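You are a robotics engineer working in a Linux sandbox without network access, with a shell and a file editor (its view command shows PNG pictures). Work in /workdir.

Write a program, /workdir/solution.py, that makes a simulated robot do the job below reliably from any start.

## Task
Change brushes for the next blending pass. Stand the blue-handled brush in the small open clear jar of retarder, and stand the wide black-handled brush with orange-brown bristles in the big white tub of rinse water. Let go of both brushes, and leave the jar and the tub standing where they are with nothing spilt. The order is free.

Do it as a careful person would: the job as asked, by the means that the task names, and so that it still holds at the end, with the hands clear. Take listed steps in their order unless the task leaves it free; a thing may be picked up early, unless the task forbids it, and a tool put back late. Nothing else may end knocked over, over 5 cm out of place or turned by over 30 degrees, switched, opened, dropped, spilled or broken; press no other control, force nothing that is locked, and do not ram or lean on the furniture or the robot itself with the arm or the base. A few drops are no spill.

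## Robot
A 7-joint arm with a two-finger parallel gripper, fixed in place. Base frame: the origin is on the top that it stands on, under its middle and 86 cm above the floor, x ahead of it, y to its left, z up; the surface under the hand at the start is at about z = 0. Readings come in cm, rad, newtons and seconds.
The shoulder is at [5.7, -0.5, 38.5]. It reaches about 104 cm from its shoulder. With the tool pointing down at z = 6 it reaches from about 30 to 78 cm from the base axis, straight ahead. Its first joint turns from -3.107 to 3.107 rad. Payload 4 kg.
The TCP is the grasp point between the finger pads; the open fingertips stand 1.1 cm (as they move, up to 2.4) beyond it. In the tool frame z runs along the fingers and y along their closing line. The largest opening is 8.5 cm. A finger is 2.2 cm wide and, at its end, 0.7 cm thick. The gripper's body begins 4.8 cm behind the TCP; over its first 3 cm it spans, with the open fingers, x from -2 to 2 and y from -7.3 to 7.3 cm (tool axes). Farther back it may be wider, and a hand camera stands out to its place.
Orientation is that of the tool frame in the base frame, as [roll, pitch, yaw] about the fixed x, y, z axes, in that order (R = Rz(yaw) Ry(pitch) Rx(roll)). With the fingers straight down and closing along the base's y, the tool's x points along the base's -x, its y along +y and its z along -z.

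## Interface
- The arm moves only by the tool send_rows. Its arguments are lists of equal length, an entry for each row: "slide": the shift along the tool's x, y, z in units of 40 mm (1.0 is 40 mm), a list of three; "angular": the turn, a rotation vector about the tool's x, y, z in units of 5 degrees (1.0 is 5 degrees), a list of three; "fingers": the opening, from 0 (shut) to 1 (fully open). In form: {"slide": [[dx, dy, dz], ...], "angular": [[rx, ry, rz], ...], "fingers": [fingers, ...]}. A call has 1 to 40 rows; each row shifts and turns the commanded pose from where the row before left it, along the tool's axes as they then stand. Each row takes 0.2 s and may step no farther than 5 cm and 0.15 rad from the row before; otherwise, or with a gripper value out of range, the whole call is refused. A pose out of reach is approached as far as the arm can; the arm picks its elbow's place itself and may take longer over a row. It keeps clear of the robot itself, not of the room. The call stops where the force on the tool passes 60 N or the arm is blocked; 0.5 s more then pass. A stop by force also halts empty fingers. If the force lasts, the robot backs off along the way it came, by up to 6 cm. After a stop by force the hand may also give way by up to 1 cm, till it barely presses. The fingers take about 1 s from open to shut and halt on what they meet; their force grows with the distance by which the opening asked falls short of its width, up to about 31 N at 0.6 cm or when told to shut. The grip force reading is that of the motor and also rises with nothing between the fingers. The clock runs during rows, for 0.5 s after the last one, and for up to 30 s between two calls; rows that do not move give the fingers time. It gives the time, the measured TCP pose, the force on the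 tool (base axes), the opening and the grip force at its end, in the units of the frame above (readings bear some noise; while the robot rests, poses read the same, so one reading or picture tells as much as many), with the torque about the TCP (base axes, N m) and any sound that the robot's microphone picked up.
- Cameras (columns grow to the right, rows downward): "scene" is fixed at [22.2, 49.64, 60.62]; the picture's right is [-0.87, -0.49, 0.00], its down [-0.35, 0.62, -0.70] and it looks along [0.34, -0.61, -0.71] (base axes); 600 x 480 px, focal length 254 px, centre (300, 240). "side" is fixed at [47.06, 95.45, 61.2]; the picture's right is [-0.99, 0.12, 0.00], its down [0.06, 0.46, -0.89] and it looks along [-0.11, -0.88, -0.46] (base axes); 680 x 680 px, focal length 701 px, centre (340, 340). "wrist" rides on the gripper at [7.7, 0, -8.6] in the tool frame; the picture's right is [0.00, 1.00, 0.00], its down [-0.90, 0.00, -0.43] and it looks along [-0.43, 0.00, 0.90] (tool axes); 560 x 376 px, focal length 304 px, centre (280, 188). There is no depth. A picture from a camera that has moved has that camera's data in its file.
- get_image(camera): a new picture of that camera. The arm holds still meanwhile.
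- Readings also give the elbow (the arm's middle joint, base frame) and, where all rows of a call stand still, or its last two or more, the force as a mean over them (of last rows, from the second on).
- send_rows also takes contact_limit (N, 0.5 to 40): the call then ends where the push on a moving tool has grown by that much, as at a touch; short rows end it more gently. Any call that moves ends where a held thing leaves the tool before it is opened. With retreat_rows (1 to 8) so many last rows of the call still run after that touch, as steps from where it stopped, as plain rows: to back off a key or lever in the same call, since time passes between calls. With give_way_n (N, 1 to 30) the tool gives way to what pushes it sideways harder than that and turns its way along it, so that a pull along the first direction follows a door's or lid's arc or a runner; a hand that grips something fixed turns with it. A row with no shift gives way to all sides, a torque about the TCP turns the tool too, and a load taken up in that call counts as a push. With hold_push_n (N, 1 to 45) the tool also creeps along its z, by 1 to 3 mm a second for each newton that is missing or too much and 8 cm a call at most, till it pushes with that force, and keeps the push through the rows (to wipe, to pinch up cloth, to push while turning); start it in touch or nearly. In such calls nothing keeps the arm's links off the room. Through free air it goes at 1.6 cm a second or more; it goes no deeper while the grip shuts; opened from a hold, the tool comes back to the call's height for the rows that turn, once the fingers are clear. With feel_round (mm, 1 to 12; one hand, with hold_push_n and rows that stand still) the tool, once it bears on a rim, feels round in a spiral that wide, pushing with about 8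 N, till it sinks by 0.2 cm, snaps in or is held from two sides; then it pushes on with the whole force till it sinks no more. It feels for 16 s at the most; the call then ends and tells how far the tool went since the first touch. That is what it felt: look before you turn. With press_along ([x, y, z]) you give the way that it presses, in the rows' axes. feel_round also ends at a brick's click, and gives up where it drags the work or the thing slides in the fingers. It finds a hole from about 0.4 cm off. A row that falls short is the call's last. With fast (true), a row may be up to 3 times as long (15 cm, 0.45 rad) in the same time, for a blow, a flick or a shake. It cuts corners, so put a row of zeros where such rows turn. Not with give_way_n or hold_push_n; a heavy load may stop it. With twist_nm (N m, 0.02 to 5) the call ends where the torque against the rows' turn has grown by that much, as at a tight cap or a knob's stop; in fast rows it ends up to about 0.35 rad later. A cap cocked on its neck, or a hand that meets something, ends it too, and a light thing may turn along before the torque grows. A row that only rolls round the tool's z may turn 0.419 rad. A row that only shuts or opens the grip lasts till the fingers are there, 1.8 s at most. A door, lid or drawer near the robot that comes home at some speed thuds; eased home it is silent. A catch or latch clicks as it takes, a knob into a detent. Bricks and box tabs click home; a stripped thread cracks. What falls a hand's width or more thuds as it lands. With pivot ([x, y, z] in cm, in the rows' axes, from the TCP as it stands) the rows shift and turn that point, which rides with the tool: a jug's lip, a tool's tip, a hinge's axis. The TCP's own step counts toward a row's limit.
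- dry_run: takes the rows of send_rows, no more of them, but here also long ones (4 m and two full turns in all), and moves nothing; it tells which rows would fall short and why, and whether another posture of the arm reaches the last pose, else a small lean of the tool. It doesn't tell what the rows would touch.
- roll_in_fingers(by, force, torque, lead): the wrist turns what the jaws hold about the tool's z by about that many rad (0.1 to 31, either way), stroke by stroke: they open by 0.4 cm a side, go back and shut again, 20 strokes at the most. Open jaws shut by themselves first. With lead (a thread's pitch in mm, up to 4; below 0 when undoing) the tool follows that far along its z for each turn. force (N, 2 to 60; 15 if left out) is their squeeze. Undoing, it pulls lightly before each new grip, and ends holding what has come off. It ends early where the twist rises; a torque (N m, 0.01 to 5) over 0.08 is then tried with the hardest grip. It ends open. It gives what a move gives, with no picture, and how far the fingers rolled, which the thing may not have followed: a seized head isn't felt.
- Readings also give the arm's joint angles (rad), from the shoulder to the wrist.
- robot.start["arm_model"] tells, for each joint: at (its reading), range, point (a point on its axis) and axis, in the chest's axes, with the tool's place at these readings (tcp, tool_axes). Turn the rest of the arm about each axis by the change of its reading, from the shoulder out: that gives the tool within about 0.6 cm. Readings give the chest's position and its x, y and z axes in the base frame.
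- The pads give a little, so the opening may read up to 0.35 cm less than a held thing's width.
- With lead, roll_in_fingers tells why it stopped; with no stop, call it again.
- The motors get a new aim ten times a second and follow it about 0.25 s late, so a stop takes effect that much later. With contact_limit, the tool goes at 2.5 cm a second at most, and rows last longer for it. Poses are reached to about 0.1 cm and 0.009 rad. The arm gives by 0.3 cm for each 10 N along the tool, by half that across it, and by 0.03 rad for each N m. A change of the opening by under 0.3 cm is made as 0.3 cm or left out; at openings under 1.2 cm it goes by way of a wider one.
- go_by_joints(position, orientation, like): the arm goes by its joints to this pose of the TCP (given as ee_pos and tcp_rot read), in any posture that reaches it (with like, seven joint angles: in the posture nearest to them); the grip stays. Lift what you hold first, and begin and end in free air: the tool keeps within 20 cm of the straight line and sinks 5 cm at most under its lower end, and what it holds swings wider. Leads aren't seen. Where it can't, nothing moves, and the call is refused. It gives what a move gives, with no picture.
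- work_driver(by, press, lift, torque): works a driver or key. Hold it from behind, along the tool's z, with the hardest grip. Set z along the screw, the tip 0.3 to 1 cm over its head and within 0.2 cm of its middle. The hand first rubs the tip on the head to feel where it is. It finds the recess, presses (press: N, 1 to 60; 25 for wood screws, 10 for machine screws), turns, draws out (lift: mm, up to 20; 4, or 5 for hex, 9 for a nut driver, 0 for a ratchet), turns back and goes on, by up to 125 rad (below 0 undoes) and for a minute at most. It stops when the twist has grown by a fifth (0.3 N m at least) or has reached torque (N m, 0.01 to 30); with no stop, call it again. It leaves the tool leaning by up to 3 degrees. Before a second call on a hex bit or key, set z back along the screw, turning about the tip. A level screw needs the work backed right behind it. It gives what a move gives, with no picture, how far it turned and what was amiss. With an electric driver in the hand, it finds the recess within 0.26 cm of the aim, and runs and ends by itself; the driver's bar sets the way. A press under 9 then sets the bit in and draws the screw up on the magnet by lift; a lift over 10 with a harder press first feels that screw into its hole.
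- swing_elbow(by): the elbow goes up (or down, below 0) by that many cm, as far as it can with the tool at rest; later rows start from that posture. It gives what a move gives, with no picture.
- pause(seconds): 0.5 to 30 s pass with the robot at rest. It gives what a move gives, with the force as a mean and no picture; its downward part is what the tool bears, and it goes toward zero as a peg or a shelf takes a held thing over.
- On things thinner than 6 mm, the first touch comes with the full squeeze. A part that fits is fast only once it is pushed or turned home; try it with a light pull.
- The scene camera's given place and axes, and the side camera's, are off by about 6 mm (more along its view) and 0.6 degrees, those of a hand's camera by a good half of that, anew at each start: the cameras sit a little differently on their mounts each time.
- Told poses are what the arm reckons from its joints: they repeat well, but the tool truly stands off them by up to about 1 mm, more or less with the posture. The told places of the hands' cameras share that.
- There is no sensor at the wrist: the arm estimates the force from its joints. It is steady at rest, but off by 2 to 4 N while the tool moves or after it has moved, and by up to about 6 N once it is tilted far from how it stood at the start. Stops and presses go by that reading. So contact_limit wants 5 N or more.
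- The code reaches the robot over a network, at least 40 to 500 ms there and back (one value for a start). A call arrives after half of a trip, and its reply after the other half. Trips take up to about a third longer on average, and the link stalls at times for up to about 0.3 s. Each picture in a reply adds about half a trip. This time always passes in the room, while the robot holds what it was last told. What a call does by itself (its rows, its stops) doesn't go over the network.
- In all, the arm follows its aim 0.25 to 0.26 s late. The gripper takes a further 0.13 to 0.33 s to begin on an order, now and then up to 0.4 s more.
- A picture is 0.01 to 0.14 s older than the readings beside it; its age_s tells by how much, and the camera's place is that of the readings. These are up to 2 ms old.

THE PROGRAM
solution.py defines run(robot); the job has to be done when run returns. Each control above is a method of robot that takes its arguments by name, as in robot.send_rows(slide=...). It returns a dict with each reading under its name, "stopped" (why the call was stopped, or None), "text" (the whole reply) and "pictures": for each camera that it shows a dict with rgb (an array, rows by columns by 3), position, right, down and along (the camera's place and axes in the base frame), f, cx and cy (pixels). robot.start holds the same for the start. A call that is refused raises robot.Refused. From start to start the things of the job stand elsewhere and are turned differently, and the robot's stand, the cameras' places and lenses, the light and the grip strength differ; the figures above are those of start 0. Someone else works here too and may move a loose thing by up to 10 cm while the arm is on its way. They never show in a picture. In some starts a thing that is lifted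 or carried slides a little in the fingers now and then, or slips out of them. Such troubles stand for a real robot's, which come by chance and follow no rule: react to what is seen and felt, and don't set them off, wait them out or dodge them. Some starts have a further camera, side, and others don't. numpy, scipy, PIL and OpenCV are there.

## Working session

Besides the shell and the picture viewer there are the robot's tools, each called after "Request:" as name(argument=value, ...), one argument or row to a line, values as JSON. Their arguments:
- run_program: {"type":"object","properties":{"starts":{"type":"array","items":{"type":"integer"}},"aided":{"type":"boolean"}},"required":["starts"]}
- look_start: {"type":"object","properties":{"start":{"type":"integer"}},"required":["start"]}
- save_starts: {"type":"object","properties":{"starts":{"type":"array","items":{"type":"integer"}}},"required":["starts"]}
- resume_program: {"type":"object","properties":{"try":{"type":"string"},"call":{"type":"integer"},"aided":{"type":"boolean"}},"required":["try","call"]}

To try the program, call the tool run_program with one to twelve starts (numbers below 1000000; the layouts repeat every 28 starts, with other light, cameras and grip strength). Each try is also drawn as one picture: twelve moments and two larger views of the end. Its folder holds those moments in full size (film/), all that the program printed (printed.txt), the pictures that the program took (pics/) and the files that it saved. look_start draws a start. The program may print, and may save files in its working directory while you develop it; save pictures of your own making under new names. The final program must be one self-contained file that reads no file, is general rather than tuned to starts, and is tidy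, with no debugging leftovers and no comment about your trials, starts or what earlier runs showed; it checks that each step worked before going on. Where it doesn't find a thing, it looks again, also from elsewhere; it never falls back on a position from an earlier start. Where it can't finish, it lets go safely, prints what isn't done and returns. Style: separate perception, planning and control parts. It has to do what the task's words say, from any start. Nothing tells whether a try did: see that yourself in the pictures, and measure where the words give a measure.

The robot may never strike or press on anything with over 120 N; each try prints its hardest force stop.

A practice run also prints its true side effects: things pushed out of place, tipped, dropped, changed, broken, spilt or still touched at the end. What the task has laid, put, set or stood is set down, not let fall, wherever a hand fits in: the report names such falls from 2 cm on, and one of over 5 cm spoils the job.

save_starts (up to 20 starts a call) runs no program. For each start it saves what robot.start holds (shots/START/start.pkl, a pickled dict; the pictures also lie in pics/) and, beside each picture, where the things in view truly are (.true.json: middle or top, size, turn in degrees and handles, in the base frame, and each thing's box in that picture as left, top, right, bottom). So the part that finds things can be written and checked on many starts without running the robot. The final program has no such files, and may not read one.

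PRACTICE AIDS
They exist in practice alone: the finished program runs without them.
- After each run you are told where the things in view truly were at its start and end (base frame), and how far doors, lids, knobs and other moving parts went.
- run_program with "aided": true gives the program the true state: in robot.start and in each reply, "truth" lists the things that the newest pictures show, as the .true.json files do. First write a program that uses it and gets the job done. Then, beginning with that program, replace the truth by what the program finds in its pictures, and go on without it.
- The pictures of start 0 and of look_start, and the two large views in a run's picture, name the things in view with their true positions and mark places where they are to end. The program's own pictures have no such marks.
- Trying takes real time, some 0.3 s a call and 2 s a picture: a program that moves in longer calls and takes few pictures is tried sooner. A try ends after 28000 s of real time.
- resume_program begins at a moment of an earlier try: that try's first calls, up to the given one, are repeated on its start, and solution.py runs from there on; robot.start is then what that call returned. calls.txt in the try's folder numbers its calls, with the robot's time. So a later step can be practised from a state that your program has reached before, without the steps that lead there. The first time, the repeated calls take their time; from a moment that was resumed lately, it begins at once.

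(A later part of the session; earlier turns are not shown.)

Request:
run_program(
  starts=[232,233,234,235,236,237,238,239],
)

```text
start 232: the program ran to its end; ended at 275 s after 150 calls; force stops 0; side effects: none; picture: runs/020_start232/film.png
truly, at the start (base frame, cm): blue flat brush middle [49.4, 47.1, 0.6], turned -165.0 degrees; drying retarder jar middle [68.0, 57.3, 4.1], turned -9.0 degrees; wide flat brush middle [39.5, 13.4, 0.6], turned 53.0 degrees; rinse water tub middle [75.9, -16.6, 5.9], turned -78.0 degrees; cobalt blue paint tube middle [46.0, 2.3, 1.1], turned -117.0 degrees; wide flat brush bristles middle [46.3, 22.5, 0.6], turned to 0.6 degrees (shut 0.0, open 55.0); cobalt blue tube cap middle [42.7, -3.3, 2.0], turned -117.0 degrees; mist bottle button middle [72.3, -0.4, 9.7], slid to -0.0 (shut 0.0, open 0.6); primary yellow paint tube middle [33.8, -8.3, 1.1], turned -123.0 degrees; mist bottle pump head middle [72.3, -0.4, 4.7], turned 115.0 degrees; primary red paint tube middle [26.8, -5.5, 1.1], turned -135.0 degrees; clear plastic wrapper middle [69.4, 20.3, 1.1], its own corners [[76.5, 28.5, 0.0], [59.1, 23.7, 0.3], [62.4, 12.0, 0.0], [79.5, 16.6, 0.0]], 87% lying open; black canvas label middle [70.8, 10.5, 0.1], its own corners [[78.0, 15.9, 0.8], [61.7, 11.3, 0.0], [63.4, 5.1, 0.0], [79.8, 9.8, 0.9]], 100% lying open; primary yellow tube cap middle [29.9, -13.4, 2.0], turned -123.0 degrees; mist bottle middle [72.3, -0.4, 3.7], turned 115.0 degrees; primary red tube cap middle [22.0, -9.7, 2.0], turned -135.0 degrees
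truly, at the end (base frame, cm): blue flat brush middle [71.2, 58.5, 10.9], turned -158.0 degrees; drying retarder jar middle [68.0, 57.3, 4.1], turned -9.0 degrees; wide flat brush middle [79.1, -19.5, 11.6], turned 137.0 degrees; rinse water tub middle [75.9, -16.7, 5.9], turned -78.0 degrees; blue flat brush bristles middle [66.3, 56.5, 1.8], turned to 0.7 degrees (shut 0.0, open 55.0)
truly, parts that move: wide flat brush bristles turns from 0 (shut) to 55 (open) degrees: 0.6 at the start, -24.6 to 0.6 on the way, 0 at the end; mist bottle button slides from 0 (shut) to 6 (open) mm: -0 at the start, -0 to -0 on the way, -0 at the end; glasses left arm turns from 0 (shut) to 77 (open) degrees: -0 at the start, -0 to -0 on the way, -0 at the end; glasses right arm turns from 0 (shut) to 87 (open) degrees: 0 at the start, 0 to 0 on the way, 0 at the end; blue flat brush bristles turns from 0 (shut) to 55 (open) degrees: 0.4 at the start, -3.4 to 0.7 on the way, 0.7 at the end
The wide brush slipped out.
Setback: the wide brush is not where it was seen.
The wide brush stands in the rinse tub.
The blue brush slipped out.
The blue brush stands in the retarder jar.

start 233: the program ran to its end; ended at 176 s after 91 calls; force stops 0; side effects: none; picture: runs/020_start233/film.png
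truly, at the start (base frame, cm): blue flat brush middle [48.9, 45.6, 0.6], turned 45.0 degrees; drying retarder jar middle [57.5, 61.7, 4.1], turned 27.0 degrees; wide flat brush middle [20.0, 23.8, 0.6], turned 10.0 degrees; rinse water tub middle [69.7, -11.2, 5.9], turned -46.0 degrees; mist bottle button middle [68.7, 3.1, 9.7], slid to -0.0 (shut 0.0, open 0.6); cobalt blue paint tube middle [42.5, 5.8, 1.1], turned -117.0 degrees; cobalt blue tube cap middle [39.2, 0.3, 2.0], turned -117.0 degrees; mist bottle pump head middle [68.7, 3.1, 4.7], turned 115.0 degrees; primary yellow paint tube middle [30.3, -4.8, 1.1], turned -123.0 degrees; mist bottle middle [68.7, 3.1, 3.7], turned 115.0 degrees; wide flat brush bristles middle [31.2, 25.8, 0.6], turned to 0.6 degrees (shut 0.0, open 55.0)
truly, at the end (base frame, cm): blue flat brush middle [59.3, 64.6, 10.9], turned -122.0 degrees; drying retarder jar middle [57.5, 61.7, 4.1], turned 27.0 degrees; wide flat brush middle [72.6, -14.4, 11.7], turned 128.0 degrees; rinse water tub middle [69.7, -11.2, 5.9], turned -46.0 degrees; blue flat brush bristles middle [56.6, 60.1, 1.8], turned to 0.7 degrees (shut 0.0, open 55.0)
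truly, parts that move: mist bottle button slides from 0 (shut) to 6 (open) mm: -0 at the start, -0 to -0 on the way, -0 at the end; wide flat brush bristles turns from 0 (shut) to 55 (open) degrees: 0.6 at the start, -29.3 to 0.6 on the way, 0 at the end; glasses left arm turns from 0 (shut) to 77 (open) degrees: -0 at the start, -0 to -0 on the way, -0 at the end; glasses right arm turns from 0 (shut) to 87 (open) degrees: 0 at the start, 0 to 0 on the way, 0 at the end; blue flat brush bristles turns from 0 (shut) to 55 (open) degrees: 0.4 at the start, -12.5 to 0.7 on the way, 0.7 at the end
The wide brush stands in the rinse tub.
The blue brush stands in the retarder jar.

start 234: the program ran to its end; ended at 287 s after 142 calls; force stops 0; side effects: none; picture: runs/020_start234/film.png
truly, at the start (base frame, cm): blue flat brush middle [47.3, 42.0, 0.6], turned -150.0 degrees; drying retarder jar middle [67.5, 58.3, 4.1], turned 156.0 degrees; wide flat brush middle [31.3, 8.9, 0.6], turned -109.0 degrees; rinse water tub middle [62.9, -24.4, 5.9], turned 33.0 degrees; blue flat brush bristles middle [38.2, 36.7, 0.4], turned to 0.4 degrees (shut 0.0, open 55.0); clear plastic wrapper middle [62.4, 13.2, 1.1], its own corners [[69.4, 21.4, 0.0], [52.1, 16.6, 0.3], [55.3, 4.9, 0.0], [72.4, 9.5, 0.0]], 87% lying open
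truly, at the end (base frame, cm): blue flat brush middle [70.2, 60.5, 10.9], turned -139.0 degrees; drying retarder jar middle [67.5, 58.4, 4.1], turned 156.0 degrees; wide flat brush middle [65.0, -28.1, 11.7], turned 115.0 degrees; rinse water tub middle [62.9, -24.4, 5.9], turned 33.0 degrees; blue flat brush bristles middle [66.2, 57.0, 1.8], turned to 0.7 degrees (shut 0.0, open 55.0)
truly, parts that move: blue flat brush bristles turns from 0 (shut) to 55 (open) degrees: 0.4 at the start, -2 to 0.7 on the way, 0.7 at the end; mist bottle button slides from 0 (shut) to 6 (open) mm: -0 at the start, -0 to -0 on the way, -0 at the end; glasses left arm turns from 0 (shut) to 77 (open) degrees: -0 at the start, -0 to -0 on the way, -0 at the end; glasses right arm turns from 0 (shut) to 87 (open) degrees: 0 at the start, 0 to 0 on the way, 0 at the end; wide flat brush bristles turns from 0 (shut) to 55 (open) degrees: 0.6 at the start, -20.7 to 0.6 on the way, 0 at the end
The wide brush slipped out.
The wide brush stands in the rinse tub.
The blue brush slipped out.
The blue brush slipped out.
The blue brush stands in the retarder jar.

start 235: the program ran to its end; ended at 216 s after 105 calls; force stops 0; side effects: none; picture: runs/020_start235/film.png
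truly, at the start (base frame, cm): blue flat brush middle [63.4, 52.0, 0.6], turned -148.0 degrees; drying retarder jar middle [52.9, 63.6, 4.1], turned 67.0 degrees; wide flat brush middle [29.1, 18.6, 0.6], turned 7.0 degrees; rinse water tub middle [75.7, -14.4, 5.9], turned -138.0 degrees; wide flat brush bristles middle [40.4, 20.1, 0.6], turned to 0.6 degrees (shut 0.0, open 55.0)
truly, at the end (base frame, cm): blue flat brush middle [53.2, 67.0, 10.9], turned -95.0 degrees; drying retarder jar middle [52.9, 63.6, 4.1], turned 67.0 degrees; wide flat brush middle [78.7, -17.4, 11.6], turned 139.0 degrees; rinse water tub middle [75.7, -14.4, 5.9], turned -138.0 degrees; blue flat brush bristles middle [52.8, 61.8, 1.8], turned to 0.8 degrees (shut 0.0, open 55.0)
truly, parts that move: wide flat brush bristles turns from 0 (shut) to 55 (open) degrees: 0.6 at the start, -22.5 to 0.9 on the way, 0 at the end; mist bottle button slides from 0 (shut) to 6 (open) mm: -0 at the start, -0 to -0 on the way, -0 at the end; glasses left arm turns from 0 (shut) to 77 (open) degrees: -0 at the start, -0 to -0 on the way, -0 at the end; glasses right arm turns from 0 (shut) to 87 (open) degrees: 0 at the start, 0 to 0 on the way, 0 at the end; blue flat brush bristles turns from 0 (shut) to 55 (open) degrees: 0.4 at the start, -18.1 to 0.8 on the way, 0.8 at the end
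Setback: the fingers did not shut on the handle.
The wide brush stands in the rinse tub.
The blue brush stands in the retarder jar.

start 236: the program ran to its end; ended at 217 s after 105 calls; force stops 0; side effects: none; picture: runs/020_start236/film.png
truly, at the start (base frame, cm): blue flat brush middle [45.9, 29.0, 0.6], turned 26.0 degrees; drying retarder jar middle [63.9, 51.1, 4.1], turned 8.0 degrees; wide flat brush middle [29.2, 17.0, 0.6], turned -75.0 degrees; rinse water tub middle [72.1, -22.3, 5.9], turned -114.0 degrees; blue flat brush bristles middle [55.3, 33.6, 0.4], turned to 0.4 degrees (shut 0.0, open 55.0)
truly, at the end (base frame, cm): blue flat brush middle [65.6, 54.0, 10.9], turned -121.0 degrees; drying retarder jar middle [63.9, 51.1, 4.1], turned 8.0 degrees; wide flat brush middle [74.8, -25.5, 11.6], turned 128.0 degrees; rinse water tub middle [72.1, -22.3, 5.9], turned -114.0 degrees; blue flat brush bristles middle [63.0, 49.5, 1.8], turned to 0.8 degrees (shut 0.0, open 55.0)
truly, parts that move: blue flat brush bristles turns from 0 (shut) to 55 (open) degrees: 0.4 at the start, -6.5 to 0.8 on the way, 0.8 at the end; mist bottle button slides from 0 (shut) to 6 (open) mm: -0 at the start, -0 to -0 on the way, -0 at the end; glasses left arm turns from 0 (shut) to 77 (open) degrees: -0 at the start, -0 to -0 on the way, -0 at the end; glasses right arm turns from 0 (shut) to 87 (open) degrees: 0 at the start, 0 to 0 on the way, 0 at the end; wide flat brush bristles turns from 0 (shut) to 55 (open) degrees: 0.6 at the start, -13 to 0.6 on the way, 0.2 at the end
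The wide brush stands in the rinse tub.
The blue brush slipped out.
The blue brush slipped out.
The blue brush stands in the retarder jar.

start 237: the program ran to its end; ended at 195 s after 109 calls; force stops 0; side effects: none; picture: runs/020_start237/film.png
truly, at the start (base frame, cm): blue flat brush middle [40.8, 46.3, 0.6], turned 2.0 degrees; drying retarder jar middle [72.5, 72.1, 4.1], turned 69.0 degrees; wide flat brush middle [28.0, 21.9, 0.6], turned 75.0 degrees; rinse water tub middle [72.4, -13.1, 5.9], turned -78.0 degrees; cobalt blue paint tube middle [42.5, 5.8, 1.1], turned -117.0 degrees; mist bottle button middle [68.7, 3.1, 9.7], slid to -0.0 (shut 0.0, open 0.6); cobalt blue tube cap middle [39.2, 0.3, 2.0], turned -117.0 degrees; mist bottle pump head middle [68.7, 3.1, 4.7], turned 115.0 degrees; clear plastic wrapper middle [65.9, 23.8, 1.1], its own corners [[72.9, 32.0, 0.0], [55.6, 27.2, 0.3], [58.9, 15.5, 0.0], [76.0, 20.1, 0.0]], 87% lying open; black canvas label middle [67.2, 14.1, 0.1], its own corners [[74.5, 19.5, 0.8], [58.1, 14.8, 0.0], [59.9, 8.7, 0.0], [76.2, 13.3, 0.9]], 100% lying open; wide flat brush bristles middle [30.9, 32.9, 0.6], turned to 0.6 degrees (shut 0.0, open 55.0); mist bottle middle [68.7, 3.1, 3.7], turned 115.0 degrees; primary yellow paint tube middle [30.3, -4.8, 1.1], turned -123.0 degrees; primary red paint tube middle [23.3, -1.9, 1.1], turned -135.0 degrees
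truly, at the end (base frame, cm): blue flat brush middle [70.6, 69.2, 11.0], turned 52.0 degrees; drying retarder jar middle [72.5, 72.1, 4.1], turned 69.0 degrees; wide flat brush middle [75.7, -15.7, 11.6], turned 140.0 degrees; rinse water tub middle [72.4, -13.1, 5.9], turned -78.0 degrees; blue flat brush bristles middle [73.8, 73.4, 1.9], turned to -0.7 degrees (shut 0.0, open 55.0)
truly, parts that move: mist bottle button slides from 0 (shut) to 6 (open) mm: -0 at the start, -0 to -0 on the way, -0 at the end; wide flat brush bristles turns from 0 (shut) to 55 (open) degrees: 0.6 at the start, -15.4 to 0.6 on the way, 0.2 at the end; glasses left arm turns from 0 (shut) to 77 (open) degrees: -0 at the start, -0 to -0 on the way, -0 at the end; glasses right arm turns from 0 (shut) to 87 (open) degrees: 0 at the start, 0 to 0 on the way, 0 at the end; blue flat brush bristles turns from 0 (shut) to 55 (open) degrees: 0.4 at the start, -1.1 to 0.8 on the way, -0.7 at the end
Setback: the fingers did not shut on the handle.
The wide brush stands in the rinse tub.
The blue brush stands in the retarder jar.

start 238: the program ran to its end; ended at 203 s after 107 calls; force stops 0; side effects: none; picture: runs/020_start238/film.png
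truly, at the start (base frame, cm): blue flat brush middle [30.1, 33.5, 0.6], turned 12.0 degrees; drying retarder jar middle [48.9, 50.3, 4.1], turned -67.0 degrees; wide flat brush middle [38.5, 14.9, 0.6], turned 72.0 degrees; rinse water tub middle [72.8, -18.4, 5.9], turned -170.0 degrees; cobalt blue tube cap middle [42.7, -3.3, 2.0], turned -117.0 degrees; cobalt blue paint tube middle [46.0, 2.3, 1.1], turned -117.0 degrees; mist bottle button middle [72.3, -0.4, 9.7], slid to -0.0 (shut 0.0, open 0.6); primary yellow paint tube middle [33.8, -8.3, 1.1], turned -123.0 degrees; mist bottle pump head middle [72.3, -0.4, 4.7], turned 115.0 degrees; striped study canvas middle [41.7, -18.4, 0.9], turned -129.0 degrees
truly, at the end (base frame, cm): blue flat brush middle [48.5, 53.7, 11.0], turned -80.0 degrees; drying retarder jar middle [48.8, 50.3, 4.1], turned -67.0 degrees; wide flat brush middle [76.3, -20.8, 11.6], turned 144.0 degrees; rinse water tub middle [72.8, -18.4, 5.9], turned -170.0 degrees; blue flat brush bristles middle [49.4, 48.5, 1.9], turned to 0.7 degrees (shut 0.0, open 55.0)
truly, parts that move: mist bottle button slides from 0 (shut) to 6 (open) mm: -0 at the start, -0 to -0 on the way, -0 at the end; blue flat brush bristles turns from 0 (shut) to 55 (open) degrees: 0.4 at the start, -20.2 to 0.7 on the way, 0.7 at the end; glasses left arm turns from 0 (shut) to 77 (open) degrees: -0 at the start, -0 to -0 on the way, -0 at the end; glasses right arm turns from 0 (shut) to 87 (open) degrees: 0 at the start, 0 to 0 on the way, 0 at the end; wide flat brush bristles turns from 0 (shut) to 55 (open) degrees: 0.6 at the start, -20.2 to 0.6 on the way, 0.1 at the end
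The wide brush slipped out.
The wide brush stands in the rinse tub.
The blue brush slipped out.
The blue brush stands in the retarder jar.

start 239: the program ran to its end; ended at 274 s after 166 calls; force stops 0; side effects: none; picture: runs/020_start239/film.png
truly, at the start (base frame, cm): blue flat brush middle [37.1, 30.6, 0.6], turned 38.0 degrees; drying retarder jar middle [59.8, 42.6, 4.1], turned 3.0 degrees; wide flat brush middle [37.2, 18.3, 0.6], turned 40.0 degrees; rinse water tub middle [72.8, -22.6, 5.9], turned -108.0 degrees; blue flat brush bristles middle [45.3, 37.1, 0.4], turned to 0.4 degrees (shut 0.0, open 55.0); wide flat brush bristles middle [45.8, 25.7, 0.6], turned to 0.6 degrees (shut 0.0, open 55.0)
truly, at the end (base frame, cm): blue flat brush middle [61.2, 45.7, 10.9], turned -113.0 degrees; drying retarder jar middle [59.8, 42.6, 4.1], turned 3.0 degrees; wide flat brush middle [75.3, -26.0, 11.6], turned 127.0 degrees; rinse water tub middle [72.8, -22.6, 5.9], turned -108.0 degrees; blue flat brush bristles middle [59.2, 40.8, 1.8], turned to 0.8 degrees (shut 0.0, open 55.0)
truly, parts that move: blue flat brush bristles turns from 0 (shut) to 55 (open) degrees: 0.4 at the start, -24.3 to 0.8 on the way, 0.8 at the end; wide flat brush bristles turns from 0 (shut) to 55 (open) degrees: 0.6 at the start, -22.5 to 0.6 on the way, -0 at the end; mist bottle button slides from 0 (shut) to 6 (open) mm: -0 at the start, -0 to -0 on the way, -0 at the end; glasses left arm turns from 0 (shut) to 77 (open) degrees: -0 at the start, -0 to -0 on the way, -0 at the end; glasses right arm turns from 0 (shut) to 87 (open) degrees: 0 at the start, 0 to 0 on the way, 0 at the end
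Setback: the fingers shut on another part of the handle.
The wide brush slipped out.
The wide brush stands in the rinse tub.
The blue brush slipped out.
The blue brush slipped out.
The blue brush slipped out.
The blue brush stands in the retarder jar.
```

```bash
cd /workdir && md5sum solution.py && wc -l solution.py && ls runs | tail -15 && ls runs/020_start239
```

```text
cb2303de27df77bbee19c6d913bb1fac  solution.py
1491 solution.py
019_start225
019_start226
019_start227
019_start228
019_start229
019_start230
019_start231
020_start232
020_start233
020_start234
020_start235
020_start236
020_start237
020_start238
020_start239
calls.txt
film
film.png
pics
printed.txt
solution.py
```

View /workdir/runs/020_start239/film.png

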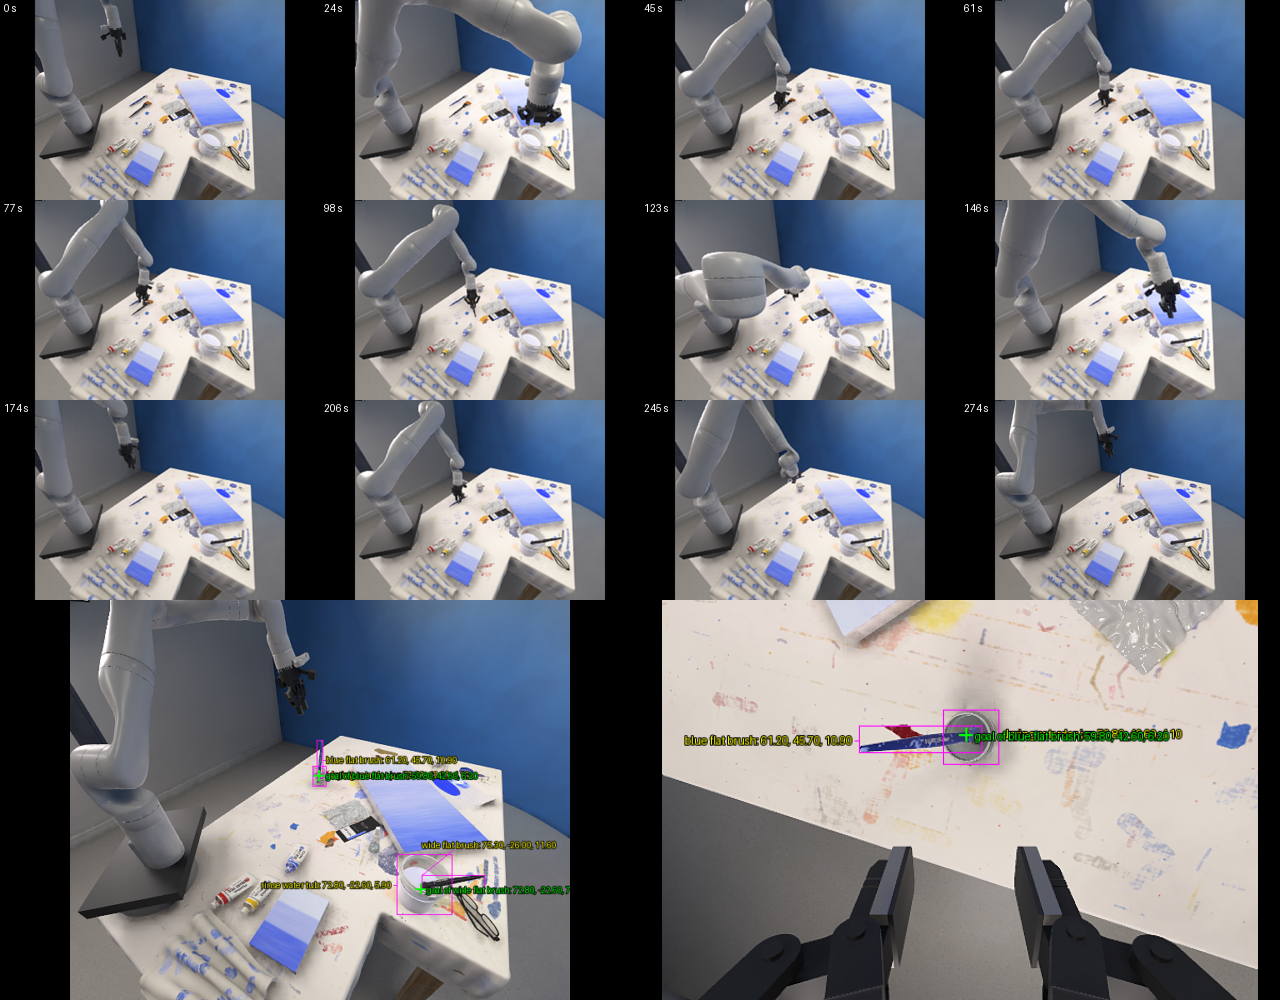

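```bash
cd /workdir && md5sum solution.py runs/018_*/solution.py runs/019_*/solution.py runs/020_*/solution.py | awk '{print $1}' | sort | uniq -c; grep -nE "open\(|pickle|imwrite|truth|\.save\(" solution.py; echo ---; cat runs/020_start239/printed.txt | tail -20; echo ---; cat runs/018_*/printed.txt runs/019_*/printed.txt runs/020_*/printed.txt | sed -E 's/[0-9]+(\.[0-9]+)?/N/g' | sort | uniq -c | sort -rn | head -20
```

```text
     29 cb2303de27df77bbee19c6d913bb1fac
---
Setback: the fingers shut on another part of the handle.
The wide brush slipped out.
The wide brush stands in the rinse tub.
The blue brush slipped out.
The blue brush slipped out.
The blue brush slipped out.
The blue brush stands in the retarder jar.
---
     28 The wide brush stands in the rinse tub.
     28 The blue brush stands in the retarder jar.
     24 The blue brush slipped out.
     14 The wide brush slipped out.
      6 Setback: the wide brush is not where it was seen.
      3 Setback: the fingers did not shut on the handle.
      1 Setback: the fingers shut on another part of the handle.
      1 Setback: the brush has shifted in the fingers.
      1 Setback: the blue brush is not where it was seen.
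```

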